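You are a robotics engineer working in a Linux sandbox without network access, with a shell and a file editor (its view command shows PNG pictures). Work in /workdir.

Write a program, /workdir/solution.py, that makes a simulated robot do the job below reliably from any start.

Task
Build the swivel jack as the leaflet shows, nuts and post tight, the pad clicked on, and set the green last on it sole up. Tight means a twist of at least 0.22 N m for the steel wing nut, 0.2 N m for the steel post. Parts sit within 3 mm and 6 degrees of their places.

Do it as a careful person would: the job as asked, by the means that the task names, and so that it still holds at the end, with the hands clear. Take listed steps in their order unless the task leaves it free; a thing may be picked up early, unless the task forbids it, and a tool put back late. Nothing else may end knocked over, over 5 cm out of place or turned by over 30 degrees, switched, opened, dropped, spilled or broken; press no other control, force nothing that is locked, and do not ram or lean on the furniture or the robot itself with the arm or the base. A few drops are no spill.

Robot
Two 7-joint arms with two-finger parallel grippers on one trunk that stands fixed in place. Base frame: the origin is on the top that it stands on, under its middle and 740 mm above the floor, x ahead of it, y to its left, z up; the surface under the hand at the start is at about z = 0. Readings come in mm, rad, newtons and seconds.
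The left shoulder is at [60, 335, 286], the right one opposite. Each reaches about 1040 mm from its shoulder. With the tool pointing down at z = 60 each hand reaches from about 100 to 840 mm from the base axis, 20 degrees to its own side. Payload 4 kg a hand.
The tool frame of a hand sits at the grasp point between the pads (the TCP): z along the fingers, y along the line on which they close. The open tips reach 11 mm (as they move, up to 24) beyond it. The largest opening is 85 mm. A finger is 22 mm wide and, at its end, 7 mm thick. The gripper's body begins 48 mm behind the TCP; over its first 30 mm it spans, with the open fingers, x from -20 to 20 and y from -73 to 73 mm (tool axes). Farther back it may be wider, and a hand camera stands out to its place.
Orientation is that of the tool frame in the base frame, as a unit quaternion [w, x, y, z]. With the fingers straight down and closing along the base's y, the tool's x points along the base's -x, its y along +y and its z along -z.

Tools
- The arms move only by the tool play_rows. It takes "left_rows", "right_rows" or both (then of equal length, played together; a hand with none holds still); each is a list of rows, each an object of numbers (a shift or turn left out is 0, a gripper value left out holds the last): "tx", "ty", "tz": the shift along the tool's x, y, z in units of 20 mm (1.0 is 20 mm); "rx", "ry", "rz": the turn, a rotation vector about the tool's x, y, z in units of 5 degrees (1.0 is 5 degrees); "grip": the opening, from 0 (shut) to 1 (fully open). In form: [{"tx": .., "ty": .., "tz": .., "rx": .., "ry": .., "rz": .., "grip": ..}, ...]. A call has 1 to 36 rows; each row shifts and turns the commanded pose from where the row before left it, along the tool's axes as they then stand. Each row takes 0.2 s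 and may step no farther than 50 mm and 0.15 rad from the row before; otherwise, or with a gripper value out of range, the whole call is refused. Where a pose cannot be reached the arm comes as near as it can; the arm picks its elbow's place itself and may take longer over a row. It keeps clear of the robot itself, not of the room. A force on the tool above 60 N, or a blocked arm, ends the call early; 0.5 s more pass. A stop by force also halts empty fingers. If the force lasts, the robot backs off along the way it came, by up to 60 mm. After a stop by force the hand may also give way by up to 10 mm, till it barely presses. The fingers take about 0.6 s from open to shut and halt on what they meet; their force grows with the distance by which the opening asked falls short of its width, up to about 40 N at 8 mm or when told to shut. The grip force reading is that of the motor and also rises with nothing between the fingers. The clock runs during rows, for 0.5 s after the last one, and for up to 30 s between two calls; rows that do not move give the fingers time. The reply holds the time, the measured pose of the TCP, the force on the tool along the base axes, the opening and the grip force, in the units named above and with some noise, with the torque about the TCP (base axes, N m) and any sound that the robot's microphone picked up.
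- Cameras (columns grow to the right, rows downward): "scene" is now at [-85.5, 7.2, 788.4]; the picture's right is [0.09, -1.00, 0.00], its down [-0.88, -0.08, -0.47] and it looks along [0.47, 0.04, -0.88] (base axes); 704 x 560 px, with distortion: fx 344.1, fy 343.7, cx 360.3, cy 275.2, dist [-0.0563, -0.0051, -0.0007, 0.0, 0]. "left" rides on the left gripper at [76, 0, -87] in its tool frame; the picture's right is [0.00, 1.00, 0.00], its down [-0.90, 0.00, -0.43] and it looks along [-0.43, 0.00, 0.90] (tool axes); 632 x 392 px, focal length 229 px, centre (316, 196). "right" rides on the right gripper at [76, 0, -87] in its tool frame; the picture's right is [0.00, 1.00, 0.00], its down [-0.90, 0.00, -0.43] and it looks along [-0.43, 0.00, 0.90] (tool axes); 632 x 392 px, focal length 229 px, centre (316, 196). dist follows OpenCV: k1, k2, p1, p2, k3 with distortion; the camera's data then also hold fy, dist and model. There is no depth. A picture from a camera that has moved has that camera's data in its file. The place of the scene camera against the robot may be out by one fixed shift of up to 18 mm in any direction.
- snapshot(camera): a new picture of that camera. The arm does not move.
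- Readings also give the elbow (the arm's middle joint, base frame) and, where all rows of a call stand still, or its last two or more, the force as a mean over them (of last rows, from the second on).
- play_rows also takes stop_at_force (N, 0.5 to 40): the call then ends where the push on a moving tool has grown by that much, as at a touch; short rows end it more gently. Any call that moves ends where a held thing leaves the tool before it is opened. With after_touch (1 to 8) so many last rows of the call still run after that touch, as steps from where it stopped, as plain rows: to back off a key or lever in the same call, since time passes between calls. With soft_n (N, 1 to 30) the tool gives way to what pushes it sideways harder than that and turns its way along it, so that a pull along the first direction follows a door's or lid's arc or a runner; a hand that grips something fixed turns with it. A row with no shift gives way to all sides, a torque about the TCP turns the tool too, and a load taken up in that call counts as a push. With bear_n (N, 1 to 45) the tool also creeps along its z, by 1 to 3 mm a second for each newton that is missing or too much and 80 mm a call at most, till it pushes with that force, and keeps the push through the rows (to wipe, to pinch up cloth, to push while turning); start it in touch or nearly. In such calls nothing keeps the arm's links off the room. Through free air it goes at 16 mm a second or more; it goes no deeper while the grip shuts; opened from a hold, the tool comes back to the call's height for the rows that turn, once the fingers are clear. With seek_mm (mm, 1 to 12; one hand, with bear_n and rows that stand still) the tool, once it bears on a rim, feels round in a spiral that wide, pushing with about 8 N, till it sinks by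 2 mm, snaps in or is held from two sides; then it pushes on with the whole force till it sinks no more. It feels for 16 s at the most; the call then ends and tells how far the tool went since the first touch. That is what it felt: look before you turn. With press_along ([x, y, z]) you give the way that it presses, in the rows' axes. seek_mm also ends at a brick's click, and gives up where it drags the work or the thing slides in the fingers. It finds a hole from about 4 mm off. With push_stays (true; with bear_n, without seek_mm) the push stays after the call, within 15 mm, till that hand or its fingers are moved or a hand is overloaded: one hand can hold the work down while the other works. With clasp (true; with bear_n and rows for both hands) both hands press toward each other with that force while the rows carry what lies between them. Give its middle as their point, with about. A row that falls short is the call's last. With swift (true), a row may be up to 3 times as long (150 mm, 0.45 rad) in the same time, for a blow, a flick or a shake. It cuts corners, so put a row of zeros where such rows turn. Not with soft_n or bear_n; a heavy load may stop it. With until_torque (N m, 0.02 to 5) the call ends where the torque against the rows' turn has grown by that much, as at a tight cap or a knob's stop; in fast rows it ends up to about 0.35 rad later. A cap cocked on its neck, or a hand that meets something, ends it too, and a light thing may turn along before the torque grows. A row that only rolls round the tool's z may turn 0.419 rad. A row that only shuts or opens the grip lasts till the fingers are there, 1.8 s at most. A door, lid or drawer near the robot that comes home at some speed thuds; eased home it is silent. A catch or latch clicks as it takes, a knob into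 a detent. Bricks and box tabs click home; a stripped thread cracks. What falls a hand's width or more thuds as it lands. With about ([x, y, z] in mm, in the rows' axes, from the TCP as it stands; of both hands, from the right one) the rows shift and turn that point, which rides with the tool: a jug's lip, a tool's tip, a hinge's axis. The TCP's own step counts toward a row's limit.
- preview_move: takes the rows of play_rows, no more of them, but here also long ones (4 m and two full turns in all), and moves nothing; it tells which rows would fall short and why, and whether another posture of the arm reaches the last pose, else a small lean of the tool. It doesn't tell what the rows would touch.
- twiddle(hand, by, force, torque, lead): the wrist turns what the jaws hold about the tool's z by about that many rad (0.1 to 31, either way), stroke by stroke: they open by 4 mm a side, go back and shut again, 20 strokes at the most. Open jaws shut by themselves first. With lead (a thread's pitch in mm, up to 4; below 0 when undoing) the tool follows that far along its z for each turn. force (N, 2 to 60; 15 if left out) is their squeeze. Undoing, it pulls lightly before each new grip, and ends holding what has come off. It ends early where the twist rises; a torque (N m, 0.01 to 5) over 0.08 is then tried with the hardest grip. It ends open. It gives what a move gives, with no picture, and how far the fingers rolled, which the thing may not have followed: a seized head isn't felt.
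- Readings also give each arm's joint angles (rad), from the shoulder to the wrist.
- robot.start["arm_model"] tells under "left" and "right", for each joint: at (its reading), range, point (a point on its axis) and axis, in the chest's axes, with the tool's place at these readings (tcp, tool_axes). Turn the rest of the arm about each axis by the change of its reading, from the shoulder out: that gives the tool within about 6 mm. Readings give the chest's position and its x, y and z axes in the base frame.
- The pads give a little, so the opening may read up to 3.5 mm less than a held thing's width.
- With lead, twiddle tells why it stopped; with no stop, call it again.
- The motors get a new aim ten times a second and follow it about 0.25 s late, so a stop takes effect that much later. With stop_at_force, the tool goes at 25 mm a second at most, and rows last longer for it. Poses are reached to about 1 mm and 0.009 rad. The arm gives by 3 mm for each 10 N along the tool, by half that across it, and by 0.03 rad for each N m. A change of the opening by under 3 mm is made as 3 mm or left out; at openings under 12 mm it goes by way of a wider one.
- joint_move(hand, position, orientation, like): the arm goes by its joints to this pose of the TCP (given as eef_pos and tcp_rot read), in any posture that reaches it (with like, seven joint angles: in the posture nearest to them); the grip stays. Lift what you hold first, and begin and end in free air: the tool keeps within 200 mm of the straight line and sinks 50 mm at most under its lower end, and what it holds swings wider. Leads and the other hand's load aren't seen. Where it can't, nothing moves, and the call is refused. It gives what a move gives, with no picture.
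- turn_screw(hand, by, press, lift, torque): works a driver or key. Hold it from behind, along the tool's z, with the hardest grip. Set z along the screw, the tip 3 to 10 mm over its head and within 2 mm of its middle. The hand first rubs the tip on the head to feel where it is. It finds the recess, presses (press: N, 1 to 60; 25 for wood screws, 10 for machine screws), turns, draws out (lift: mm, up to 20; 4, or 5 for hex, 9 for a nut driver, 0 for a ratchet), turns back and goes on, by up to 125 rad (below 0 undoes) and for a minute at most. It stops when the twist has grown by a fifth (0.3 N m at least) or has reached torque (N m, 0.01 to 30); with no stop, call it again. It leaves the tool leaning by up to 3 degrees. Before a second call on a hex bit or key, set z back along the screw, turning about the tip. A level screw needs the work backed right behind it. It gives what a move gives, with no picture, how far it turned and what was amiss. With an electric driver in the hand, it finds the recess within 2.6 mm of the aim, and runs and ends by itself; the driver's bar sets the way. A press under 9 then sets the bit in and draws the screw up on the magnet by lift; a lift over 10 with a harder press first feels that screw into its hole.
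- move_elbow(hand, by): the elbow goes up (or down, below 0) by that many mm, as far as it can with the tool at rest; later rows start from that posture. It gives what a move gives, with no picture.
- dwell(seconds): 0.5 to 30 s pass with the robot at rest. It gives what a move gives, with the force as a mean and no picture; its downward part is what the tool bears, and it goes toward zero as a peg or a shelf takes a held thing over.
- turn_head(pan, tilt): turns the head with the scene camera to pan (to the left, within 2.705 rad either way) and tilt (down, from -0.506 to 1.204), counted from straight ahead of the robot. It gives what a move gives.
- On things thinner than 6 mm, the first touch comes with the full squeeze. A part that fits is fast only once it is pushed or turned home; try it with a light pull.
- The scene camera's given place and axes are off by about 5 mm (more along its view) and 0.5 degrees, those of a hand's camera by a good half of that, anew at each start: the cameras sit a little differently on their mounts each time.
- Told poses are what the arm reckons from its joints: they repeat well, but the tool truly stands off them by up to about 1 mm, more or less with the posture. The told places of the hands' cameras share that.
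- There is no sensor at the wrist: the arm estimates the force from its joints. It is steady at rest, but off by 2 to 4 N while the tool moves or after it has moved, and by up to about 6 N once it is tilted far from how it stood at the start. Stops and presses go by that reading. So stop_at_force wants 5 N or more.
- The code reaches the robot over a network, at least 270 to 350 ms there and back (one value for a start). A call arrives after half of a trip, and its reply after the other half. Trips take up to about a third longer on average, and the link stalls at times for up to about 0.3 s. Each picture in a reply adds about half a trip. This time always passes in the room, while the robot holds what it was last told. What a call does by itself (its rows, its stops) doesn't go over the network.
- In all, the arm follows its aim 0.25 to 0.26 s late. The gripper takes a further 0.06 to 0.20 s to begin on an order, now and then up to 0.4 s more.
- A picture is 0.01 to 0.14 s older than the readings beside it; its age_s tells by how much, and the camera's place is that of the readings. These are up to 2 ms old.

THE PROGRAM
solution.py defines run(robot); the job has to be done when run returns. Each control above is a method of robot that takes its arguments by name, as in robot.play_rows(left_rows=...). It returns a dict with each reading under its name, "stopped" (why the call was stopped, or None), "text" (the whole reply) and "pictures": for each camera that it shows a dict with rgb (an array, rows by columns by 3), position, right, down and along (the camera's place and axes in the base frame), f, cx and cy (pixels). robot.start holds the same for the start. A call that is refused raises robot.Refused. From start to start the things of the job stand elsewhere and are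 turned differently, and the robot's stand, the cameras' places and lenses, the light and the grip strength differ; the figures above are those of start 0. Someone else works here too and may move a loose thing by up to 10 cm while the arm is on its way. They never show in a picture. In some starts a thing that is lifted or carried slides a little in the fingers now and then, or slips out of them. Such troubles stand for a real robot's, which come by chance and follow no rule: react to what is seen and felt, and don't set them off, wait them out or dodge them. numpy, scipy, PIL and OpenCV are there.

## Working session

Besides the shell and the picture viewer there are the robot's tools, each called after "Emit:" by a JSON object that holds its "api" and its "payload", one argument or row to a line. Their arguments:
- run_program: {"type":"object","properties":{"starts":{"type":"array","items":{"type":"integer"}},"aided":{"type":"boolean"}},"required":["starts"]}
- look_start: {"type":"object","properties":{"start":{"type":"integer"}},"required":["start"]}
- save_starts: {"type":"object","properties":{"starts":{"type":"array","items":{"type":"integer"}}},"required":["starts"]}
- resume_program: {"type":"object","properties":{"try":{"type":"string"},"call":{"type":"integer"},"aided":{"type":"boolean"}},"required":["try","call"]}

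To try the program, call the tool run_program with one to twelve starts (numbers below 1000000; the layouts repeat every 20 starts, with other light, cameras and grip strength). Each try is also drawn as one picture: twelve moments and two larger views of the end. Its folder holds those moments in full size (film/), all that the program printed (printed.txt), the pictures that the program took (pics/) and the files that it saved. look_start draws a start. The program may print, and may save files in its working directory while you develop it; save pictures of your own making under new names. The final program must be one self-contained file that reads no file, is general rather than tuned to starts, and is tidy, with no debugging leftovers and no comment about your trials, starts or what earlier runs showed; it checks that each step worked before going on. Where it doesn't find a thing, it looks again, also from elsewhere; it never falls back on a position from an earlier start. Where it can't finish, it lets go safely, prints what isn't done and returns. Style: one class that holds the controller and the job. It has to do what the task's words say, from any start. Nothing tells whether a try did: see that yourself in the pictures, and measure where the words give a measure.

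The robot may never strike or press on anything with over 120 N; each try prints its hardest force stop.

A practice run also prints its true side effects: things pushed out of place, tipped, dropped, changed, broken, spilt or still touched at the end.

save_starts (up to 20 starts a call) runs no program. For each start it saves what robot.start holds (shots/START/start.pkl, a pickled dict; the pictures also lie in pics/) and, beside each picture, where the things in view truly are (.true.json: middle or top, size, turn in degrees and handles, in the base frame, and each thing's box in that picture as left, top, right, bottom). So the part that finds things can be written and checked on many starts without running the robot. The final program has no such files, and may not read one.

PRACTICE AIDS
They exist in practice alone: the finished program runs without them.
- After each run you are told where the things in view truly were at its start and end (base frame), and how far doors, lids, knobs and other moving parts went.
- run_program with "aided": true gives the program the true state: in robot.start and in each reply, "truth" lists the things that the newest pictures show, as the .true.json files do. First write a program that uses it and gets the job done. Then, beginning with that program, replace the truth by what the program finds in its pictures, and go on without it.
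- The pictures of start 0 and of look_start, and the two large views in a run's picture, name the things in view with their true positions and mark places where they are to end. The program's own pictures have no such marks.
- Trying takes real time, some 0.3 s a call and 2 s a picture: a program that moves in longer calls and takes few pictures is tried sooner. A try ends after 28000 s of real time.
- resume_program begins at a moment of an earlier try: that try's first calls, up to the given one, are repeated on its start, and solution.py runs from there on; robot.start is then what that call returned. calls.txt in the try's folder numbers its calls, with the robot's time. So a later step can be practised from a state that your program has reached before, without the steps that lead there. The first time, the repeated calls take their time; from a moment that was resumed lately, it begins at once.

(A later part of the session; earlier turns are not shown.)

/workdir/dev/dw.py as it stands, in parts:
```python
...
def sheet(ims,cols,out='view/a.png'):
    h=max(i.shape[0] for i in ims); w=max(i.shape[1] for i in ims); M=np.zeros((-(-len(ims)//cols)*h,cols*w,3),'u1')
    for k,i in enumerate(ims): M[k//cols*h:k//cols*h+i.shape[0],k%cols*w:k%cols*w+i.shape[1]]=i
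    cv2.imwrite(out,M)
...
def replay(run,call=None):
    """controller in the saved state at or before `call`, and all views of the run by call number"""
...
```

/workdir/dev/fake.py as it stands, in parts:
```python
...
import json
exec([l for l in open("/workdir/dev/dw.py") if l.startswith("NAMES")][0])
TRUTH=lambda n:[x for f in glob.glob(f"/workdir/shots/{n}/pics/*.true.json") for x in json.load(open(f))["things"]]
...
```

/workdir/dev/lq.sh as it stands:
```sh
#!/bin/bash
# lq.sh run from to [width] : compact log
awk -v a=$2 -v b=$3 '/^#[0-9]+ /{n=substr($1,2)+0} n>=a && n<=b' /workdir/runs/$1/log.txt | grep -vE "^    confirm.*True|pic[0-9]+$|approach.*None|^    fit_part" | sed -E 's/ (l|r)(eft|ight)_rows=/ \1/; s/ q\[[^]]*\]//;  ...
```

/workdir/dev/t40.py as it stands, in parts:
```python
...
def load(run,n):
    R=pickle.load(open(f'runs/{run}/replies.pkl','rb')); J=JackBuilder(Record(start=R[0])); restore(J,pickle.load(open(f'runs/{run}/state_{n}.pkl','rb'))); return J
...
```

```bash
cd /workdir; cat src/k_build.py src/b_kit.py src/z_run.py
```

```text
    def meeting_place(self):
        """In the air between the arms, with the last on its side and its sole toward the right hand."""
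        seats = [pose((450, y, 300), (-90, 0, 0)) @ spin(yaw) @ pose((45, 0, -55)) for y in (90, 20, 160) for yaw in (0, 180)]
        return self.place(lambda: seats, keyed=360, drop=50, slant=180)

    def hand_over(self, plan, place):
        """Passes the last to the other hand, which takes it by the sole. Returns the seat for that grip, or None."""
        giver, taker, thing = plan.hand, partner(plan.hand), self.held[plan.hand]
        if not self.travel(giver, plan.seat @ inverse(thing.in_hand)) or not self.holding(giver):
            return None
        views = [self.look(giver)]
        T = fit(thing.shape, self.tool(giver) @ thing.in_hand, views, (3, 3, 3, 3, 3, 3), (8, 6, 4, 3, 2))
        options = []
        for yaw in (0, 180):
            grip = pose((-40, 0, 14), (0, 0, yaw))
            landing = self.landing(taker, thing, place, grip, WAIST, T @ grip)
            if landing:
                options.append((landing[0] + strain_at(taker, T @ grip) + overwound(taker, T @ grip), grip, landing[1]))
        if not options:
            return None
        _, grip, seat = min(options, key=lambda option: option[0])
        if not self.travel(taker, T @ grip @ pose((0, 0, -80)), [T @ grip], FULLY_OPEN):
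            return None
        T = fit(thing.shape, T, [*views, self.look(taker)], (3, 3, 3, 3, 3, 3), (8, 6, 4, 3, 2))
        self.glide(taker, T @ grip, 5, stop_at_force=10)
        self.set_opening(taker, 0)
        if abs(self.width(taker) - WAIST) > 8:
            self.set_opening(taker, FULLY_OPEN)
            self.glide(taker, self.aimed[taker] @ pose((0, 0, -80)))
            return None
        self.held[giver] = None
        self.note_held(taker, thing, inverse(self.tool(taker)) @ T, self.look(taker))
        self.set_opening(giver, FULLY_OPEN)
        self.glide(giver, self.aimed[giver] @ pose((0, 0, -70)))
        views = [self.look(giver), self.look(taker)]
        T = fit(thing.shape, T, views, (3, 3, 3, 3, 3, 3), (8, 6, 4, 3, 2))
        self.note_held(taker, thing, inverse(self.tool(taker)) @ T, views[1])
        self.park(giver)
        return seat

    def set_last(self, place):
        near = None
        for _ in range(3):
            thing, plan = self.fetch("last", self.meeting_place(), near)
            seat = self.hand_over(plan, place)
            if seat is not None and self.deliver(partner(plan.hand), seat, place):
                return thing
            near = apply(thing.T, thing.shape.middle)
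        raise RuntimeError("the last could not be set on the jack")

    def build(self):
        """The leaflet's steps, in its order."""
        self.survey()
        bed, screwed = self.bed, dict(slant=1, sweep=180, fine=True, fix=self.screw_on)
        self.fit_part("index block", self.place_on(bed, INDEX, 0, 10, 12, keyed=180))
        foot = self.fit_part("spindle foot", self.place_on(bed, SPINDLE, 0, 10, 26, keyed=180))
        studs = [self.thread_tip(bed, SPINDLE, y, STUD_TOP) for y in (-STUD, STUD)]
        for stud in studs:
            self.fit_part("washer", self.place_on(stud, 0, 0, 20, 15, drop=12.7, fine=True, fix=self.start_in))
        for stud in studs:
            self.fit_part("wing nut", self.place_on(stud, 0, 0, 24, 11, **screwed))
        self.fit_part("bearing ring", self.place_on(foot, 0, 0, 28, 39))
        arm = self.fit_part("swivel arm", self.place_on(foot, 0, 0, 36, 31, keyed=360))
        self.fit_part("collar", self.place_on(foot, 0, 0, 50, 17))
        self.fit_part("index pin", self.place_on(arm, INDEX - SPINDLE, 0, 20, 30, drop=21, fix=self.start_in,
                                                 finish=self.lock_arm))
        post = self.fit_part("post", self.place_on(self.thread_tip(foot, 0, 0, SPINDLE_TOP), 0, 0, 58, 9, **screwed))
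        pin = self.fit_part("brass pin", self.place_on(post, 0, 0, 74, 12, fine=True))
        for name, z in (("sleeve", 50), ("spacer", 108), ("spacer", 118), ("saddle", 128)):
            saddle = self.fit_part(name, self.place_on(arm, ROD - SPINDLE, 0, z, 138 - z))
        self.fit_part("pad", self.place_on(saddle, 0, 0, 144, 6, fine=True, fix=self.click_on))
        self.set_last(self.place_on(pin, 0, 0, 86, 30, pose((-LAST_HOLE, 0, LAST_HEIGHT), (180, 0, 0)), keyed=360))

    def work(self):
        """Does the job as far as it can, says what is left of it, and clears the hands."""
        try:
            self.build()
            print("The jack is built and the last sits on it.")
        except RuntimeError as trouble:
            built = [thing.name for thing in self.things if thing.built]
            left = [name for name in KINDS if built.count(name) < 1 + (name in PAIRS)]
            print(f"Stopped because {trouble}. Not fitted: {', '.join(left)}.")
        for hand in HANDS:
            self.put_down(hand)
            self.park(hand)
# ---------------------------------------------------------------- the kit

WOOD, GREY, TEAL, GREEN, GOLD, RED = range(6)
UPRIGHT, LYING, UPSIDE_DOWN = (0, 0, 0), (0, 90, 0), (0, 180, 0)
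SPINDLE, STUD, INDEX, ROD = -70, 53, 18, 70
STUD_TOP, SPINDLE_TOP, LEAD, TIGHT = 34.7, 57, 1.3, 0.28


def across(low, high, width, x=0, yaw=None, depth=None, slant=57):
    """A hold on an upright line of a part: from any side, or with the jaws closing along y turned by yaw."""
    return Record(frame=pose((x, 0, (low + high) / 2), (0, 0, yaw or 0)), length=high - low, width=width,
                  step=15 if yaw is None else 180, depth=depth or min(15, (high - low) / 2 + 6), slant=slant)


def end_to_end(radius, height):
    """A hold on both ends of a round part that lies with its x downward."""
    frame = pose((0, 0, height / 2), (0, -90, 0)) @ spin(90)
    return Record(frame=frame, length=1.4 * radius, width=height, step=180, depth=radius + 3, slant=57)


def kind(shape, holds=(), rests=(UPRIGHT,), period=0, reversible=False, floor_gap=1.0, least=0.16):
    """A sort of part, with the ways in which it can be held and in which it rests on a flat floor.

    The part looks the same again after `period` degrees about its z; 0 means that it is round.
    A reversible part is the same either way up. `least` is the likeness at which it counts as seen.
    """
    shape.holds, shape.rests, shape.period, shape.reversible = holds, rests, period, reversible
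    shape.colour, shape.floor_gap, shape.least = shape.solids[0].colour, floor_gap, least
    return shape


def tube(colour, outer, inner, height):
    shape = model([(colour, turned((outer, 0), (outer, height)))], [(0, 0, inner, 0, height)])
    long = height > 2 * outer
    return kind(shape, [across(0, height, 2 * outer)] + long * [end_to_end(outer, height)],
                (UPRIGHT,) + long * (LYING,), reversible=True)


def last_shape():
    """The last on its sole with the toe along x: level slices of the heel, upright ones of the forefoot."""
    def heel(z, back, front, wide, fullness):
        around = disc(1, sides=28)
        x, y = (np.sign(around) * np.abs(around) ** (2 / fullness)).T
        return np.c_[(back + front) / 2 + (front - back) / 2 * x, wide * y, np.full(28, z)]

    def forefoot(x, wide, low, high):
        side = (0.86, 0), (0.97, 0.1), (1, 0.3), (0.92, 0.55), (0.72, 0.8), (0.35, 0.97)
        return [(x, sign * wide * y, low + (high - low) * z) for y, z in side for sign in (-1, 1)]

    rear = [heel(*row) for row in ((0, -106, 0, 27.5, 3), (12, -112, -4, 29.5, 2.8), (38, -111, 5, 28, 2.5),
                                   (65, -105, 3, 25, 2.2), (90, -100, -7.5, 22.3, 2))]
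    neck = [heel(z, -101, -7.5, 22.3, 2) for z in (85, LAST_HEIGHT)]
    front = [forefoot(*row) for row in (
        (-50, 28, 0, 65), (-20, 32, 0, 72), (0, 35, 0, 71), (16, 36.5, 0, 57), (32, 39.5, 0, 46), (48, 40, 0, 42),
        (64, 39, 0, 38), (80, 34.5, 1, 34), (95, 25.5, 5, 30.5), (105, 17.5, 5, 27), (111.5, 4, 7, 19))]
    pieces = rear, neck, front[:3], front[2:5], front[4:]
    return model([(GREEN, np.vstack(piece)) for piece in pieces], [(LAST_HOLE, 0, 5.5, None, LAST_HEIGHT)], step=3)


LAST_HOLE, LAST_HEIGHT, WAIST = -65.5, 109, 57
WING = [(7, 2.4), (11.3, 2.4), (18, 10.4), (19, 17.5), (16.4, 20.7), (11.5, 20.5), (7, 11.7)]
ON_HUB, ON_WINGS = (90, 0, 0), ((89.1, -14.9, 14.9), (89.1, 14.9, -14.9))
BED = kind(model(
    [(GREY, slab(250, 140, 10, 2))]
    + [(GREY, turned((4, 10), (4, STUD_TOP - 2), (3, STUD_TOP), x=SPINDLE, y=y)) for y in (-STUD, STUD)]
    + [(GREY, turned((3, 10), (3, 19.5), (1.7, 21.5), x=INDEX, y=y)) for y in (-38, 38)],
    marks=[([(45, -64.6), (115.6, -64.6), (115.6, -50.1), (45, -50.1)], 10)], step=3), period=360)
THREAD_TIP = model([(GREY, turned((4, -7), (4, -2), (3, 0)))], marks=[(disc(3)[::2], 0)], step=1)
KINDS = {
    "last": kind(last_shape(), [across(86, 109, 45.5, -48, 0)], period=360, least=0.08),
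    "swivel arm": kind(model(
        [(TEAL, prism([disc(20), disc(15, 140)], 0, 14)), (GREY, turned((5, 14), (5, 100), (3.5, 102), x=140))],
        [(0, 0, 8.4, 0, 14), (88, 0, 4.2, 0, 14)]), [across(0, 14, 35.5, 64, 0)], period=360),
    "spindle foot": kind(model(
        [(TEAL, prism([disc(15, 0, -STUD), box((-26, 26), (-11, 11), (0,))[:, :2], disc(15, 0, STUD)], 0, 10)),
         (TEAL, turned((20, 10), (20, 18))), (GREY, turned((8, 18), (8, 46.5), (6.5, 48))),
         (GREY, turned((4, 48), (4, SPINDLE_TOP - 2), (3, SPINDLE_TOP)))],
        [(0, y, 4.5, 0, 10) for y in (-STUD, STUD)]), [across(0, 10, 52, 0, 90)], period=180),
    "saddle": kind(model(
        [(TEAL, turned((12.5, 0), (12.5, 12))), (TEAL, turned((18, 12), (18, 16))),
         (TEAL, turned((5.75, 16), (5.75, 22)))], [(0, 0, 5.5, 0, None)]), [across(11, 17, 36)]),
    "pad": kind(model([(RED, turned((18, 0), (18, 12)))], [(0, 0, 5.5, 0, None)]), [across(0, 12, 36)]),
    "index pin": kind(model(
        [(RED, turned((6.75, 38), (9, 44), (9, 50), (7, 52))), (RED, turned((8, 30), (8, 33), (6.75, 38))),
         (GREY, turned((3, 0), (4, 1.5), (4, 30)))]),
        [across(42, 52, 18), end_to_end(6, 52)], (LYING, UPRIGHT), least=0.1),
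    "bearing ring": tube(GOLD, 20, 8.4, 8),
    "spacer": tube(GOLD, 12.5, 5.5, 10),
    "brass pin": kind(model([(GOLD, turned((4.2, 0), (5, 1), (5, 41), (4.2, 42)))]),
                      [across(22, 42, 10), end_to_end(5, 42)], (UPRIGHT, LYING), reversible=True),
    "index block": kind(model(
        [(GREY, slab(24, 100, 26, 3))],
        [(0, y, 3.2 if abs(y) > 20 else 4.25, 0, 26) for y in (-38, -19, 0, 19, 38)]),
        [across(2, 26, 24, 0, 90)], period=180, reversible=True),
    "collar": tube(GREY, 16, 8.5, 8),
    "sleeve": tube(GREY, 11, 5.5, 58),
    "post": kind(model([(GREY, turned((12.7, 0), (12.7, 28)))], [(0, 0, 5.25, None, 28), (0, 0, 3.8, 0, None)]),
                 [across(6, 28, 25.4), end_to_end(12.7, 28)], (UPRIGHT, LYING)),
    "wing nut": kind(model(
        [(GREY, turned((8.2, 0), (8.2, 9.8)))]
        + [(GREY, [(sign * x, y, z) for x, z in WING for y in (-1.8, 1.8)]) for sign in (-1, 1)],
        [(0, 0, 4.1, 0, 9.8)], step=1.5),
        [across(14, 21, 38, 0, 90, depth=4.5, slant=9)], (*ON_WINGS, ON_HUB, UPRIGHT),
        period=180, floor_gap=0.0, least=0.2),
    "washer": tube(GREY, 11, 4.3, 4),
}
PAIRS, PLATES = ("spacer", "wing nut", "washer"), ("bed", "spindle foot", "index block", "swivel arm")

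# What surrounds the bed, in the bed's own frame. Parts can rest on the first three.
BOARD = model([(WOOD, box((-419, 419), (-82.5, 226), (-12, 0)))], step=50)
RACK = model([(WOOD, box((-380, -364), (-46, 45), (0, 8)))], step=50)
HOLDER = model([(WOOD, box((168, 268), (169, 205), (0, 18)))], step=50)
LEAFLET = model([(GREY, [(x, y, z) for x in (-225, 225) for y, z in ((234, -12), (379, 240), (420, 240), (420, -12))]),
                 (GREY, box((-900, 900), (420, 500), (-12, 900)))], step=500)
FLANNEL = model([(RED, box((434, 700), (-100, 110), (-12, 28)))], step=500)
TRUNK = model([(GREY, turned((52, 0), (52, 130), sides=12)), (GREY, box((-60, 78), (-25, 36), (70, 130))),
               (GREY, turned((46, 130), (46, 800), sides=12))]
              + [(GREY, turned((52, 0), (52, 340), x=60, y=y, sides=12)) for y in (-335, 335)], step=500)




def run(robot):
    JackBuilder(robot).work()
```

```bash
cd /workdir; grep -nE "=====" runs/015_start1/log.txt; grep -nE "=====" runs/015_start6/log.txt; grep -nE "=====" runs/015_start5/log.txt; tail -3 runs/015_start1/log.txt | cut -c1-300
```

```text
26:===== survey  done at call 34 t 55.7
53:===== fit_part index block done at call 50 t 90.3
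79:===== fit_part spindle foot done at call 66 t 111.2
111:===== fit_part washer done at call 86 t 137.2
146:===== fit_part washer done at call 112 t 176.3
269:===== fit_part wing nut done at call 217 t 384.8
381:===== fit_part wing nut done at call 320 t 596.1
410:===== fit_part bearing ring done at call 338 t 625.6
439:===== fit_part swivel arm done at call 357 t 662.0
468:===== fit_part collar done at call 373 t 686.4
521:===== fit_part index pin done at call 404 t 736.2
598:===== fit_part post done at call 478 t 877.6
635:===== fit_part brass pin done at call 505 t 917.5
664:===== fit_part sleeve done at call 521 t 942.8
691:===== fit_part spacer done at call 537 t 967.3
718:===== fit_part spacer done at call 553 t 989.6
746:===== fit_part saddle done at call 569 t 1012.6
26:===== survey  done at call 34 t 54.3
52:===== fit_part index block done at call 50 t 88.0
95:===== fit_part spindle foot done at call 81 t 128.0
132:===== fit_part washer done at call 108 t 166.7
168:===== fit_part washer done at call 135 t 206.0
316:===== fit_part wing nut done at call 269 t 482.6
499:===== fit_part wing nut done at call 425 t 839.5
531:===== fit_part bearing ring done at call 445 t 883.2
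558:===== fit_part swivel arm done at call 461 t 906.0
589:===== fit_part collar done at call 479 t 936.0
664:===== fit_part index pin done at call 532 t 1019.6
736:===== fit_part post done at call 602 t 1152.5
778:===== fit_part brass pin done at call 631 t 1193.9
809:===== fit_part sleeve done at call 650 t 1238.2
836:===== fit_part spacer done at call 666 t 1263.9
863:===== fit_part spacer done at call 682 t 1286.5
891:===== fit_part saddle done at call 698 t 1307.8
27:===== survey  done at call 35 t 58.8
64:===== fit_part index block done at call 61 t 105.2
95:===== fit_part spindle foot done at call 82 t 147.6
123:===== fit_part washer done at call 99 t 171.6
159:===== fit_part washer done at call 126 t 211.9
    put_down right -> None 
#703 t1291 c0  right_rows=16 p[333.4, -638.8, 291.5] F[0.9, -0.6, 0.3] M[0.1, 0.17, 0.16] w42.5 g0.0 q[-0.2, 0.3, 0.9, 1.6, -0.3, 1.3, 0.3] 
end 703 cpu 47.332455491
```

```bash
cd /workdir; dev/lq.sh 015_start1 569 640 220
```

```text
 refit_bed [0. -0.1 0. ] yaw-0.00 sup0.59 True
 refit saddle [-0.5 -0.5 0. ] sup0.44
 seated <saddle [250.3 144.3 139.9 -0.3] s0.32> right [250.7 144.9 139.9 -0.3] -> True 
===== fit_part saddle done at call 569 t 1012.6
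#571 t1017 r9 p[435.8,-139.9,101.7] F[1.3,-0.4,1.3] Mz0.16 w85.0 
#575 t1021 r12 p[437.8,-140.6,101.9] F[0.7,-0.5,0.8] Mz0.11 w85.0 
#578 t1025 r12 p[436.1,-139.0,102.2] F[0.9,-0.4,0.9] Mz0.16 w85.0 
 pinpoint moved [0.4 -0.2 -0. ] share(tool) [1.1 -0.3 -0. ] sup0.40
 approach <pad [436.1 -141. 12. -1.1] s0.31> . -> <plan right.6 at[436.5 -142.3 37. ] lean0 slant0 open54> 
#579 t1029 r14 sf=9 p[435.9,-142.5,37.0] F[0.9,-0.8,0.9] Mz0.11 w54.2 
#580 t1031 r1 p[435.8,-142.4,37.1] F[0.6,-0.2,0.9] Mz0.1 w33.9 
 held pad w33.9 in_hand [0.3 -0.1 19. ] seems [-3.7 0. 7.7] turn -3.3
#582 t1032 r3 p[436.2,-142.4,77.1] F[1.2,-0.5,-1.2] Mz0.1 w33.9 
 take -> True 
#584 t1036 r11 p[249.9,143.4,223.0] F[2.1,1.0,-0.6] Mz0.09 w33.9 
 regard pad still [-0.7 -0.3 1.1] turn -0.7 sup 0.53
 refit_bed [0.2 -0.1 0. ] yaw0.01 sup0.60 True
 refit saddle [-0.2 -0.2 0. ] sup0.47
#587 t1040 r12 p[250.7,143.9,223.2] F[1.3,-0.9,-1.0] Mz0.25 w33.9 
#590 t1044 r12 p[250.4,143.5,223.0] F[1.2,-0.8,0.4] Mz0.11 w33.9 
 pinpoint moved [-0.1 -0.1 -0. ] share(tool) [-0.2 -0.1 0. ] sup0.47
#591 t1045 r3 p[249.7,143.3,190.0] F[1.5,0.2,1.1] Mz0.21 w35.5 
#592 t1048 r7 sf=9 p[250.8,144.8,184.3] F[0.4,-0.6,8.5] Mz0.18 w35.9 
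 lower h=3.4 of 6 off(tool) [1.2 0.2]
#593 t1048 r1 p[250.9,144.5,184.3] F[0.3,0.5,5.4] Mz0.18 w35.9 
#594 t1057 r3 bear_n=14 seek_mm=4 p[251.3,142.7,184.5] F[0.4,0.9,1.4] Mz0.12 w35.9 the right tool went since the first touch: [0.3,-1.8,0.1] r3 it sank and bears again,or is held from two sides
#595 t1058 r1 p[251.0,142.7,185.4] F[0.7,1.1,-0.4] Mz0.13 w35.9 
#596 t1066 r3 bear_n=14 seek_mm=6 p[250.7,145.5,184.5] F[1.0,-0.2,0.7] Mz0.19 w35.9 the right tool went since the first touch: [-0.9,1.9,0.2] r3 it sank and bears again,or is held from two sides
 slide_in right . [250.3 143.7 180.9 -142.9 -109.4 0. ] -> False 
 click_on right . [250.3 143.7 180.9 -142.9 -109.4 0. ] -> False 
#597 t1068 r5 p[250.4,145.8,205.2] F[2.1,0.6,-0.8] Mz0.07 w35.9 
#599 t1071 r8 p[326.0,3.8,61.2] F[2.0,0.7,0.6] Mz0.19 w35.9 
#600 t1074 r10 sf=7 p[325.9,3.8,37.0] F[2.7,0.3,0.8] Mz0.18 w35.9 r9 FORCE
#601 t1075 r1 p[325.9,3.9,37.0] F[2.7,0.3,1.0] Mz0.18 w43.7 
#602 t1077 r4 p[325.9,4.3,98.0] F[2.0,0.3,-0.6] Mz0.13 w43.7 
 put_down right -> None 
#604 t1079 r1 p[325.7,4.2,101.9] F[2.0,0.3,-0.1] Mz0.11 w85.0 
#608 t1083 r12 p[324.8,5.2,101.7] F[1.6,-0.3,1.0] Mz0.15 w85.0 
#611 t1087 r12 p[325.4,3.9,102.5] F[1.2,0.6,-0.1] Mz0.14 w85.0 
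 pinpoint moved [-0. 0. -0.] share(tool) [1.3 -0.2 -0. ] sup0.40
 approach <pad [325.9 5.1 12. -1.8] s0.36> . -> <plan right.6 at[325.7 3.9 37.1] lean0 slant0 open54> 
#612 t1091 r15 sf=9 p[325.2,3.6,36.7] F[0.7,1.3,1.0] Mz0.23 w54.2 
#613 t1092 r1 p[325.2,4.3,37.0] F[0.8,0.6,1.3] Mz0.24 w33.9 
 held pad w33.9 in_hand [0.4 -0.1 18.7] seems [-3.5 0.2 8. ] turn -3.5
#615 t1094 r3 p[325.4,3.7,77.5] F[2.2,0.5,-0.3] Mz0.0 w33.9 
 take -> True 
#617 t1097 r8 p[250.3,143.8,222.0] F[1.4,-0.3,0.0] Mz0.16 w33.9 
 regard pad still [-0.7 -0.3 1.2] turn -0.2 sup 0.53
 refit_bed [-0. 0.2 -0. ] yaw0.01 sup0.60 True
 refit saddle [0.5 0.2 -0. ] sup0.48
#620 t1101 r12 p[250.1,144.8,222.4] F[1.4,0.7,-0.1] Mz0.08 w33.9 
#623 t1105 r12 p[250.5,143.7,222.5] F[1.2,0.2,0.8] Mz0.21 w33.9 
 pinpoint moved [0.2 0.1 -0. ] share(tool) [-0.2 ] sup0.49
#624 t1106 r3 p[251.5,143.7,189.3] F[2.0,-0.2,0.8] Mz0.18 w35.5 
#625 t1108 r7 sf=9 p[251.1,144.7,184.5] F[0.7,-2.7,8.9] Mz0.13 w35.5 
 lower h=3.9 of 6 off(tool) [0.5 -0. ]
#626 t1110 r1 p[251.1,144.7,184.6] F[1.2,-1.6,5.6] Mz0.14 w35.5 
#627 t1117 r3 bear_n=14 seek_mm=4 p[250.9,142.4,184.6] F[2.0,0.7,0.9] Mz0.11 w35.5 the right tool went since the first touch: [-0.4,-2.5,0.1] r3 it sank and bears again,or is held from two sides
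#628 t1118 r1 p[250.7,142.0,185.6] F[2.0,0.4,-0.9] Mz0.14 w35.5 
#629 t1135 r3 bear_n=14 seek_mm=6 p[251.2,144.5,184.1] F[-1.0,-6.3,6.0] Mz0.1 w35.5 the right tool went since the first touch: [0.4,1.8,-0.1]
 slide_in right . [251. 144.2 180.6 -143. -109.3 0. ] -> False 
 click_on right . [251. 144.2 180.6 -143. -109.3 0. ] -> False 
#630 t1137 r5 p[252.4,146.1,203.1] F[1.7,-0.2,-0.6] Mz0.15 w35.5 
#632 t1140 r8 p[325.7,5.5,61.2] F[1.4,-0.5,0.8] Mz0.13 w35.5 
#633 t1143 r10 sf=7 p[326.2,6.0,37.1] F[2.2,0.2,-0.2] Mz0.21 w35.5 r9 FORCE
#634 t1144 r1 p[326.2,6.0,37.1] F[2.3,0.2,-0.2] Mz0.21 w43.3 
#635 t1145 r4 p[326.2,5.3,97.3] F[1.8,0.3,0.2] Mz0.12 w43.3 
 put_down right -> None 
#637 t1148 r1 p[326.2,7.3,102.8] F[1.1,0.2,-0.2] Mz0.16 w85.0 
```

```bash
cd /workdir; ls runs/015_start1 | head -20; ls runs/015_start1/pics | tail -70 | tr '\n' ' '; cat dev/dw.py; python3 - <<'E'
import json
d=json.load(open('shots/1/pics/000_scene.true.json')) if __import__('os').path.exists('shots/1/pics/000_scene.true.json') else None
if d:
    for t in (d if isinstance(d,list) else d.get('things',d)):
        if 'pad' in json.dumps(t) or 'saddle' in json.dumps(t): print(t)
E
```

```text
calls.txt
film
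film.png
log.txt
pics
printed.txt
replies.pkl
solution.py
state_112.pkl
state_217.pkl
state_320.pkl
state_338.pkl
state_34.pkl
state_357.pkl
state_373.pkl
state_404.pkl
state_478.pkl
state_50.pkl
state_505.pkl
state_521.pkl
567_right.json 567_right.png 571_right.json 571_right.png 576_right.json 576_right.png 579_right.json 579_right.png 584_right.json 584_right.png 588_right.json 588_right.png 593_right.json 593_right.png 596_right.json 596_right.png 600_right.json 600_right.png 604_right.json 604_right.png 609_right.json 609_right.png 612_right.json 612_right.png 616_right.json 616_right.png 621_right.json 621_right.png 626_right.json 626_right.png 629_right.json 629_right.png 633_right.json 633_right.png 638_right.json 638_right.png 642_right.json 642_right.png 645_right.json 645_right.png 663_right.json 663_right.png 667_right.json 667_right.png 672_right.json 672_right.png 676_right.json 676_right.png 679_right.json 679_right.png 697_right.json 697_right.png 701_right.json 701_right.png 706_right.json 706_right.png 710_right.json 710_right.png 713_right.json 713_right.png 731_right.json 731_right.png 735_right.json 735_right.png 740_right.json 740_right.png 744_right.json 744_right.png 748_right.json 748_right.png import sys,glob,json,pickle,time;sys.path.append('/workdir/dev')
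import os; os.chdir('/workdir')
_s=''.join(open(_f).read() for _f in sorted(glob.glob('/workdir/src/[a-k]_*.py'))); open('/tmp/all.py','w').write(_s); exec(compile(_s,'/tmp/all.py','exec'))
import cam
np.set_printoptions(suppress=True,precision=2,linewidth=200)
def mkview(p):
    c=cam.load(p); R=np.column_stack([c['right'],c['down'],c['along']]); R=Rotation.from_matrix(R).as_matrix()
    v=Record(name=p,rgb=c['rgb'],T=pose(c['position'],R),f=c['f'],centre=np.array([c['cx']-.5,c['cy']-.5])); v.told=v.T.copy()
    v.tones=cv2.GaussianBlur(np.sqrt(c['rgb'].astype('f4')/255),(0,0),.6)
    free=np.ones(c['rgb'].shape[:2],np.uint8)
    cv2.fillPoly(free,[np.array([[0,392],[0,380],[85,302],[150,285],[212,225],[250,225],[250,270],[228,310],[228,345],[405,345],[405,310],[385,270],[385,225],[430,225],[490,285],[550,300],[632,370],[632,392]])],0)
    v.free=free>0
    return v
def views(run,cam_): return [mkview(f[:-4]) for f in sorted(glob.glob(f'runs/{run}/pics/*_{cam_}.png'))]
def asc(v): return dict(position=v.T[:3,3],right=v.T[:3,0],down=v.T[:3,1],along=v.T[:3,2],f=v.f,cx=v.centre[0]+.5,cy=v.centre[1]+.5,rgb=v.rgb)
def overlay(v,items,size=300,others=(),pad=1.25,text=None):
    shape,T=items[0]; px,_=project(v,apply(T,shape.corners)); c=(px.min(0)+px.max(0))/2; S=size/(min(700,np.ptp(px,axis=0).max()*pad)+6)
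    M=np.array([[S,0,size/2-S*c[0]],[0,S,size/2-S*c[1]]]); im=cv2.warpAffine(v.rgb[:,:,::-1],M,(size,size),flags=cv2.INTER_CUBIC)
    for shape,T in items:
        for p in project(v,apply(T,shape.points[visible_edges(shape,T,v,others)]))[0]:
            q=(p*S+M[:,2]); cv2.circle(im,tuple((q*16).astype(int)),12,(255,0,255),-1,cv2.LINE_AA,4)
    cv2.putText(im,text or getattr(v,'name','').split('/')[-1],(2,10),0,.35,(0,255,255),1)
    return im
def sheet(ims,cols,out='view/a.png'):
    h=max(i.shape[0] for i in ims); w=max(i.shape[1] for i in ims); M=np.zeros((-(-len(ims)//cols)*h,cols*w,3),'u1')
    for k,i in enumerate(ims): M[k//cols*h:k//cols*h+i.shape[0],k%cols*w:k%cols*w+i.shape[1]]=i
    cv2.imwrite(out,M)
def rv(T): return np.r_[T[:3,3],np.degrees(Rotation.from_matrix(T[:3,:3]).as_rotvec())]
def truth(n):
    T={}
    for f in glob.glob(f'shots/{n%20}/pics/*.true.json'):
        for x in json.load(open(f))['things']: T[(x['name'],tuple(x['centre']))]=x
    return list(T.values())
def truebed(n):
    p=[t for t in truth(n) if t['name']=='brass last pin'][0]['centre']; return pose((p[0]-186.9,p[1]+189.9,12),(0,0,-90))
def near(V,P,n,dmax=300):
    out=[(np.linalg.norm(v.T[:3,3]-P),i) for i,v in enumerate(V) if unhidden(v,P+box((-12,12),(-12,12),(0,)),()).all()]
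    return [V[i] for d,i in sorted(out)[:n] if d<dmax]
exec(open('/workdir/dev/harness.py').read())
NAMES={'spindle foot':'spindle foot','steel washer':'washer','index block':'index block','brass bearing ring':'bearing ring','swivel arm':'swivel arm','black collar':'collar','brass last pin':'brass pin','red index pin':'index pin','long toe sleeve':'sleeve','yellow spacer':'spacer','toe saddle':'saddle','green last':'last','steel wing nut':'wing nut','steel post':'post','rubber toe pad':'pad'}
def rdir(run): return glob.glob(f'/workdir/runs/{run}*')[0] if '_start' not in run else '/workdir/runs/'+run
def replay(run,call=None):
    """controller in the saved state at or before `call`, and all views of the run by call number"""
    d=rdir(run); R=pickle.load(open(d+'/replies.pkl','rb')); J=JackBuilder(Record(start=R[0]))
    ns=sorted(int(f.split('_')[-1][:-4]) for f in glob.glob(d+'/state_*.pkl')); base=ns[-1]-len(R)+1
    n=ns[0] if call is None else max([k for k in ns if k<=call] or ns[:1]); restore(J,pickle.load(open(f'{d}/state_{n}.pkl','rb')))
    snaps=[i for i,r in enumerate(R) if isinstance(r,dict) and i and r.get('name','snapshot' if r.get('pictures') else '')=='snapshot']
    files=sorted(glob.glob(d+'/pics/*.png'))[-len(snaps):] if snaps else []; V={}
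    for i,r in enumerate(R):
        if isinstance(r,dict) and 'left_eef_pos' in r: J.reading=r
        if i in snaps:
            f=files[snaps.index(i)]; h=f.split('_')[-1][:-4]; c=dict(r['pictures'][h]); c['rgb']=cam.load(f[:-4])['rgb']; v=J.view_of(h,c); v.rgb=c['rgb']; v.name=f'#{i+base} {h}'; v.hand=h; v.tool=J.tool(h) if h in HANDS else None; v.reading=J.reading; V[i+base]=v
    return J,V
def compare(J,n):
    out=[]
    for t in truth(n):
        if t['name'] not in NAMES: continue
        c=[(np.linalg.norm(apply(x.T,x.shape.middle)-t['centre']),x) for x in J.things if x.name==NAMES[t['name']]]
        if not c: out.append(f"{t['name']} MISSING {t['centre']}"); continue
        d,x=min(c,key=lambda a:a[0]); tl=tilt_of(x.T)
        if d>2.5 or abs(tl-t['tilt'])>5 or x.score<.25: out.append(f"{x.name} d{d:.1f} tilt {tl:.0f}/{t['tilt']} s{x.score:.2f}")
    return out
{'name': 'toe saddle', 'centre': [416.0, -83.0, 23.0], 'size': [36.0, 36.0, 22.0], 'yaw': 39.0, 'tilt': 0, 'foot_top_z': [12.0, 34.0], 'box': [467, 243, 484, 260]}
```

```bash
cd /workdir; dev/lq.sh 015_start6 698 760 200; grep -n "snap\|heard" runs/012_start*/log.txt | head -20 | cut -c1-250
```

```text
 refit_bed [-0.2 0.5 0. ] yaw0.03 sup0.54 True
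 refit saddle [-0.2 -0.3 0. ] sup0.44
 seated <saddle [302.3 42. 139.9 -0.3] s0.30> left [302.7 41.8 139.9 -0.3] -> True 
===== fit_part saddle done at call 698 t 1307.8
#700 t1311 l6 p[502.8,19.6,101.4] F[-0.2,1.2,-1.2] Mz0.01 w85.1 
#704 t1316 l12 p[499.0,19.5,101.5] F[-0.5,0.5,-0.5] Mz0.02 w85.1 
#707 t1320 l12 p[501.9,19.1,101.9] F[-0.2,2.5,-0.1] Mz0.02 w85.1 
 pinpoint moved [-0.1 ] share(tool) [0.9 0.1 -0. ] sup0.38
 approach <pad [501.3 21. 12. 4.2] s0.34> . -> <plan left.6 at[500.5 20.5 37. ] lean0 slant0 open54> 
#708 t1324 l14 sf=9 p[500.1,20.6,36.8] F[0.1,1.1,0.2] Mz0.04 w54.4 
#709 t1326 l1 p[500.4,20.8,37.0] F[0.2,1.2,0.4] Mz0.04 w33.9 
 held pad w33.9 in_hand [0.2 0.8 18.8] seems [-4.3 -0.4 7.6] turn -3.1
#711 t1328 l3 p[500.6,20.7,76.8] F[-0.4,1.5,-2.5] Mz-0.2 w33.9 
 take -> True 
#713 t1331 l9 p[301.3,42.5,223.1] F[0.5,0.5,-2.3] Mz-0.17 w33.9 
 regard pad still [-0.2 0.4 1.3] turn -0.1 sup 0.48
 refit_bed [0.4 -0.5 0. ] yaw-0.02 sup0.57 True
 refit saddle [-0. -0.2 -0. ] sup0.40
#716 t1335 l12 p[304.3,42.2,222.9] F[-0.6,1.4,-0.3] Mz-0.12 w33.9 
#719 t1339 l12 p[302.0,42.5,222.9] F[0.0,2.2,-0.4] Mz0.0 w33.9 
 pinpoint moved [-0.1 -0.3 -0. ] share(tool) [-0.8 0.2 0. ] sup0.43
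#720 t1340 l3 p[302.3,41.8,189.6] F[0.5,1.8,-0.3] Mz0.05 w35.2 
#721 t1343 l7 sf=9 p[302.9,41.7,184.3] F[0.4,1.1,1.5] Mz0.17 w35.5 r7 FORCE
 lower h=3.5 of 6 off(tool) [-0. 0.6]
#722 t1344 l1 p[302.6,42.2,186.8] F[0.7,0.6,-1.1] Mz-0.08 w35.5 
#723 t1353 l3 bear_n=14 seek_mm=4 p[300.9,42.5,184.9] F[-0.7,1.8,1.7] Mz0.03 w35.5 the left tool went since the first touch: [-1.9,0.9,0.5] r3 it sank and bears again,or is held from two sides
#724 t1354 l1 p[300.6,42.6,185.2] F[-0.3,1.6,-1.2] Mz-0.03 w35.5 
#725 t1371 l3 bear_n=14 seek_mm=6 p[299.1,43.7,184.3] F[7.5,-3.1,4.0] Mz0.01 w35.5 the left tool went since the first touch: [-1.7,1.7,0.0]
 slide_in left . [302.5 42.1 180.8 -166.4 -68.6 -0. ] -> False 
 click_on left . [302.5 42.1 180.8 -166.4 -68.6 -0. ] -> False 
#726 t1373 l5 p[293.9,46.9,201.4] F[0.1,1.1,-2.9] Mz-0.07 w35.5 
#728 t1376 l9 p[462.7,24.4,57.4] F[-0.5,2.7,-1.6] Mz0.04 w35.5 
#730 t1378 l4 p[374.6,-95.9,59.4] F[0.7,2.2,-2.3] Mz0.05 w35.5 
#731 t1380 l9 sf=7 p[373.4,-95.7,36.9] F[-0.6,2.5,1.4] Mz0.14 w35.5 r8 FORCE
#732 t1382 l1 p[373.6,-95.8,36.9] F[-0.1,2.0,0.3] Mz0.1 w43.2 
#733 t1384 l3 p[374.3,-96.2,97.4] F[0.4,0.9,-1.9] Mz-0.12 w43.2 
 put_down left -> None 
#735 t1386 l1 p[373.0,-94.9,101.6] F[-0.2,0.2,-0.5] Mz-0.03 w84.8 
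#739 t1390 l12 p[372.9,-94.1,101.5] F[1.8,0.7,-0.8] Mz0.04 w84.8 
#742 t1394 l12 p[373.1,-95.0,101.6] F[-1.7,0.8,-2.5] Mz-0.08 w84.8 
 pinpoint moved [0. 0. -0.] share(tool) [0.9 0.2 -0. ] sup0.36
 approach <pad [374.7 -95.3 12. -7. ] s0.32> . -> <plan left.6 at[374. -95.9 37. ] lean0 slant0 open54> 
#743 t1398 l14 sf=9 p[373.4,-95.4,36.6] F[0.2,1.6,1.7] Mz-0.03 w54.1 
#744 t1400 l1 p[373.5,-95.3,36.6] F[0.4,1.6,2.2] Mz-0.02 w33.6 
 held pad w33.6 in_hand [0.1 -0.2 18.6] seems [-4. 0.5 7.3] turn -2.7
#746 t1402 l3 p[373.7,-94.7,76.9] F[-0.1,2.1,-1.6] Mz-0.16 w33.6 
 take -> True 
#748 t1404 l8 p[302.9,42.3,222.1] F[0.1,1.1,-1.2] Mz-0.09 w33.6 
 regard pad still [-1.4 -0.1 1.7] turn -0.0 sup 0.48
 refit_bed [-0.5 -0.2 0. ] yaw-0.04 sup0.57 True
 refit saddle [0.1 ] sup0.42
#751 t1409 l12 p[303.3,40.8,222.4] F[-0.8,0.9,-0.8] Mz-0.02 w33.6 
#754 t1413 l12 p[302.9,41.5,222.3] F[0.6,1.2,-1.4] Mz-0.01 w33.6 
 pinpoint moved [0. -0. -0.] share(tool) [-0.9 0.3 0. ] sup0.42
#755 t1414 l3 p[302.9,41.9,189.3] F[-0.3,0.4,0.3] Mz-0.03 w35.2 
#756 t1417 l7 sf=9 p[303.0,41.7,184.1] F[-0.9,1.7,2.0] Mz0.02 w35.2 r7 FORCE
 lower h=3.5 of 6 off(tool) [0.1 -0.1]
#757 t1418 l1 p[303.6,41.5,186.0] F[-2.1,2.6,0.1] Mz0.05 w35.2 
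#758 t1427 l3 bear_n=14 seek_mm=4 p[300.9,41.4,184.7] F[0.2,1.6,1.8] Mz0.03 w35.2 the left tool went since the first touch: [-2.0,-0.6,0.5] r3 it sank and bears again,or is held from two sides
#759 t1428 l1 p[301.0,41.5,185.1] F[0.6,1.5,-1.0] Mz-0.01 w35.2 
#760 t1437 l3 bear_n=14 seek_mm=6 p[300.0,43.4,184.9] F[-0.1,0.8,1.6] Mz-0.07 w35.2 the left tool went since the first touch: [-1.2,2.1,0.3] r3 it sank and bears again,or is held from two sides
 slide_in left . [303. 41.6 180.6 166.4 68.6 0. ] -> False 
 click_on left . [303. 41.6 180.6 166.4 68.6 0. ] -> False 
runs/012_start4/log.txt:380:#323 t524 c0  right_rows=3 bear_n=25 p[252.9, 91.2, 179.5] F[-1.7, -8.7, 22.3] M[-0.19, 0.18, 0.03] w36.0 g42.1 q[1.1, 0.5, -0.1, 1.6, 0.1, 1.0, -1.5] heard: snap
```

```bash
cd /workdir; dev/lq.sh 012_start4 305 330 200; grep -n "pad" runs/012_start*/log.txt | cut -c1-200 | head -40; grep -h -o '"name": "rubber toe pad"[^}]*' shots/*/pics/*.true.json | head -3
```

```text
 regard right . -> None moved [-0.3 -1.2 0.1] turn [-0. 0.4 0. ] sup 0.42
 refit -> None bed [1.6 0.2 0.3] yaw-0.01 sup0.44 swivel arm [1.3 0.2 0.3] yaw-0.31 sup0.34
 aim right . [251.2 92.8 139.7 -0.1] -> [252.5 91.5 168.6 -178.4 23.4 0.6] 
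#306 t496 r4 p[252.5,92.4,180.8] F[0.3,-0.7,0.6] Mz0.11 w35.3 
#307 t498 r8 sf=9 p[252.5,91.4,169.1] F[1.7,-0.8,2.2] Mz0.24 w35.3 
 lower right [252.5 91.5 168.6 -178.4 23.4 0.6] 10 -0.70 9 -> 0.46 
 slide_in right . [252.5 91.5 168.6 -178.4 23.4 0.6] -> True 
#308 t500 r1 p[252.9,91.4,167.8] F[0.9,-1.1,0.0] Mz0.24 w43.9 
#309 t501 r3 p[252.2,91.4,223.0] F[-0.6,0.6,-0.4] Mz-0.05 w43.9 
 refit -> None bed [0. -0.1 -0.1] yaw0.02 sup0.43 saddle [-0.1 -0. -0.5] yaw0.02 sup0.36
 seated <saddle [251.7 92.7 139.9 0.1] s0.32> right [251.8 92.9 140. 0.1] -> True 
===== fit_part saddle done at call 310 t 500.9
#312 t505 r8 p[410.4,-171.3,101.5] F[-0.1,-0.1,-0.1] Mz-0.13 w85.3 
 approach <pad [411. -170.8 10.7 0.2 -0.3 4.2] s0.47> . -> <plan right.7 at[410.9 -170.9 36.2] lean0 slant0 open54> 
#314 t510 r15 sf=9 p[410.5,-170.5,37.3] F[1.4,0.2,0.5] Mz0.09 w54.4 
#315 t513 r1 p[411.0,-171.3,36.8] F[0.3,0.1,0.3] Mz0.08 w34.6 
#316 t514 r3 p[411.2,-171.1,76.7] F[-0.2,-1.1,-0.7] Mz-0.12 w34.6 
 take -> True 
#318 t517 r8 p[250.7,92.7,229.6] F[-0.9,-0.1,-1.2] Mz-0.04 w34.6 
 regard right . -> None moved [-0.4 -0.4 0.1] turn [-0. 0.4 0. ] sup 0.26
 refit -> None bed [0.2 ] yaw-0.01 sup0.43 saddle [0.1 -0.2 -0. ] yaw-0.00 sup0.32
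 aim right . [251.7 92.7 155.9 -0.1] -> [251.8 92.1 182.5 -178.4 23.8 0.6] 
#320 t519 r4 p[252.4,91.8,190.8] F[-0.4,0.7,0.9] Mz0.11 w35.6 
#321 t521 r7 sf=7 p[251.6,92.5,182.1] F[0.2,0.9,2.5] Mz0.07 w36.0 
 lower right [251.8 92.1 182.5 -178.4 23.8 0.6] 6 0 7 -> -0.41 
#322 t523 r3 bear_n=12 p[252.3,92.1,181.2] F[-1.1,-2.4,11.0] Mz0.07 w36.0 
 height -1.3100475120277792
#323 t524 r3 bear_n=25 p[252.9,91.2,179.5] F[-1.7,-8.7,22.3] Mz0.03 w36.0 heard: snap
 height -3.010047512027768
#324 t526 r3 bear_n=45 p[252.8,90.6,170.3] F[-3.2,-12.0,31.5] Mz-0.02 w35.6 
 height -12.210047512027757
#325 t528 r1 p[252.1,91.2,171.5] F[-0.2,0.0,0.1] Mz-0.01 w43.6 
#326 t529 r3 p[251.7,92.1,206.0] F[-0.6,-1.0,-0.6] Mz-0.16 w43.6 
 refit -> None bed [-0.4 0.2 0. ] yaw0.00 sup0.43 pad [-0.4 1.9 12.2] yaw0.01 sup0.33
 seated <pad [252.3 92.9 155.9 -0.2] s0.47> right [251.8 92.5 155.9 -0.2] -> True 
===== fit_part pad done at call 327 t 529.0
end 327 cpu 38.848864819
runs/012_start0/log.txt:24:    spot  -> None <last [437.4 417.9  12.1  -0.   -0.  120.1] s0.10> <swivel arm [415.9 104.5  12.    0.   -0.  105.4] s0.46> <spindle foot [253.6 257.9  12.1  -0.   -0.   9
runs/012_start1/log.txt:24:    spot  -> None <last [470.1 517.2  12.    0.   -0.  -12.3] s0.31> <swivel arm [419.5 147.6  10.9  -0.3   0.2  92.5] s0.40> <spindle foot [253.2 408.9  12.   -0.   -0.   8
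runs/012_start3/log.txt:24:    spot  -> None <last [501.3 474.6  11.9   0.   -0.  -52.7] s0.23> <saddle [ 502.6 -245.2   11.9    0.     0.     3.9] s0.40> <swivel arm [416.6  90.2  11.8   0.   -0.   7
runs/012_start3/log.txt:99:    confirm <pad [438.6 -78.8   9.3   1.3   1.6   5.1] s0.43> . -> True by [-0.1  0.1 -2.6]
runs/012_start4/log.txt:24:    spot  -> None <last [409.  427.6  12.   -0.    0.  -88.6] s0.22> <swivel arm [452.3  33.   11.9   0.   -0.  121.2] s0.42> <spindle foot [253.4 357.9  12.    0.   -0.   8
runs/012_start4/log.txt:362:    confirm <pad [ 411.  -170.8   10.7    0.2   -0.3    4.2] s0.47> . -> True by [-0.2  0.6  0.4]
runs/012_start4/log.txt:365:    approach <pad [ 411.  -170.8   10.7    0.2   -0.3    4.2] s0.47> . -> <plan right c0.7 at[ 410.9 -170.9   36.2] lean0 slant0 open54> 
runs/012_start4/log.txt:369:    take <pad [ 411.  -170.8   10.7    0.2   -0.3    4.2] s0.47> <plan right c0.7 at[ 410.9 -170.9   36.2] lean0 slant0 open54> -> True 
runs/012_start4/log.txt:387:    refit  -> None bed [-0.4  0.2  0. ] yaw0.00 sup0.43 pad [-0.4  1.9 12.2] yaw0.01 sup0.33
runs/012_start4/log.txt:388:    seated <pad [252.3  92.9 155.9  -0.   -0.   -0.2] s0.47> right [251.8  92.5 155.9  -0.   -0.   -0.2] -> True 
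runs/012_start4/log.txt:389:    fit_part pad . -> <pad [252.3  92.9 155.9  -0.   -0.   -0.2] s0.47> 
runs/012_start4/log.txt:390:===== fit_part pad done at call 327 t 529.0
runs/012_start5/log.txt:24:    spot  -> None <last [406.8 499.8  12.    0.   -0.   99.8] s0.40> <swivel arm [390.7 283.2  11.9  -0.   -0.  -71.1] s0.47> <spindle foot [253.2 357.9  11.9  -0.   -0.   8
runs/012_start8/log.txt:28:    spot  -> None <swivel arm [449.3 117.7  12.1   0.    0.  115.9] s0.36> <spindle foot [252.6 307.6  12.1   0.    0.   89.9] s0.34> <saddle [ 472.9 -220.8   12.1   -0.    
```

```bash
cd /workdir; cat > /tmp/p1.py <<'E'
exec(open('/workdir/dev/dw.py').read())
J,V=replay('015_start1',569)
print(sorted(k for k in V if k>=569)[:14])
ims=[]
for k in sorted(k for k in V if k>=569)[:8]:
    v=V[k]; im=cv2.resize(v.rgb[150:392,190:440,::-1],None,fx=1.8,fy=1.8,interpolation=cv2.INTER_CUBIC); cv2.putText(im,v.name,(2,12),0,.5,(0,255,255),1); ims.append(im)
sheet(ims,4)
E
python3 /tmp/p1.py
```

```text
[569, 572, 576, 581, 585, 588, 605, 609, 614, 618, 621, 638, 642, 647]
```

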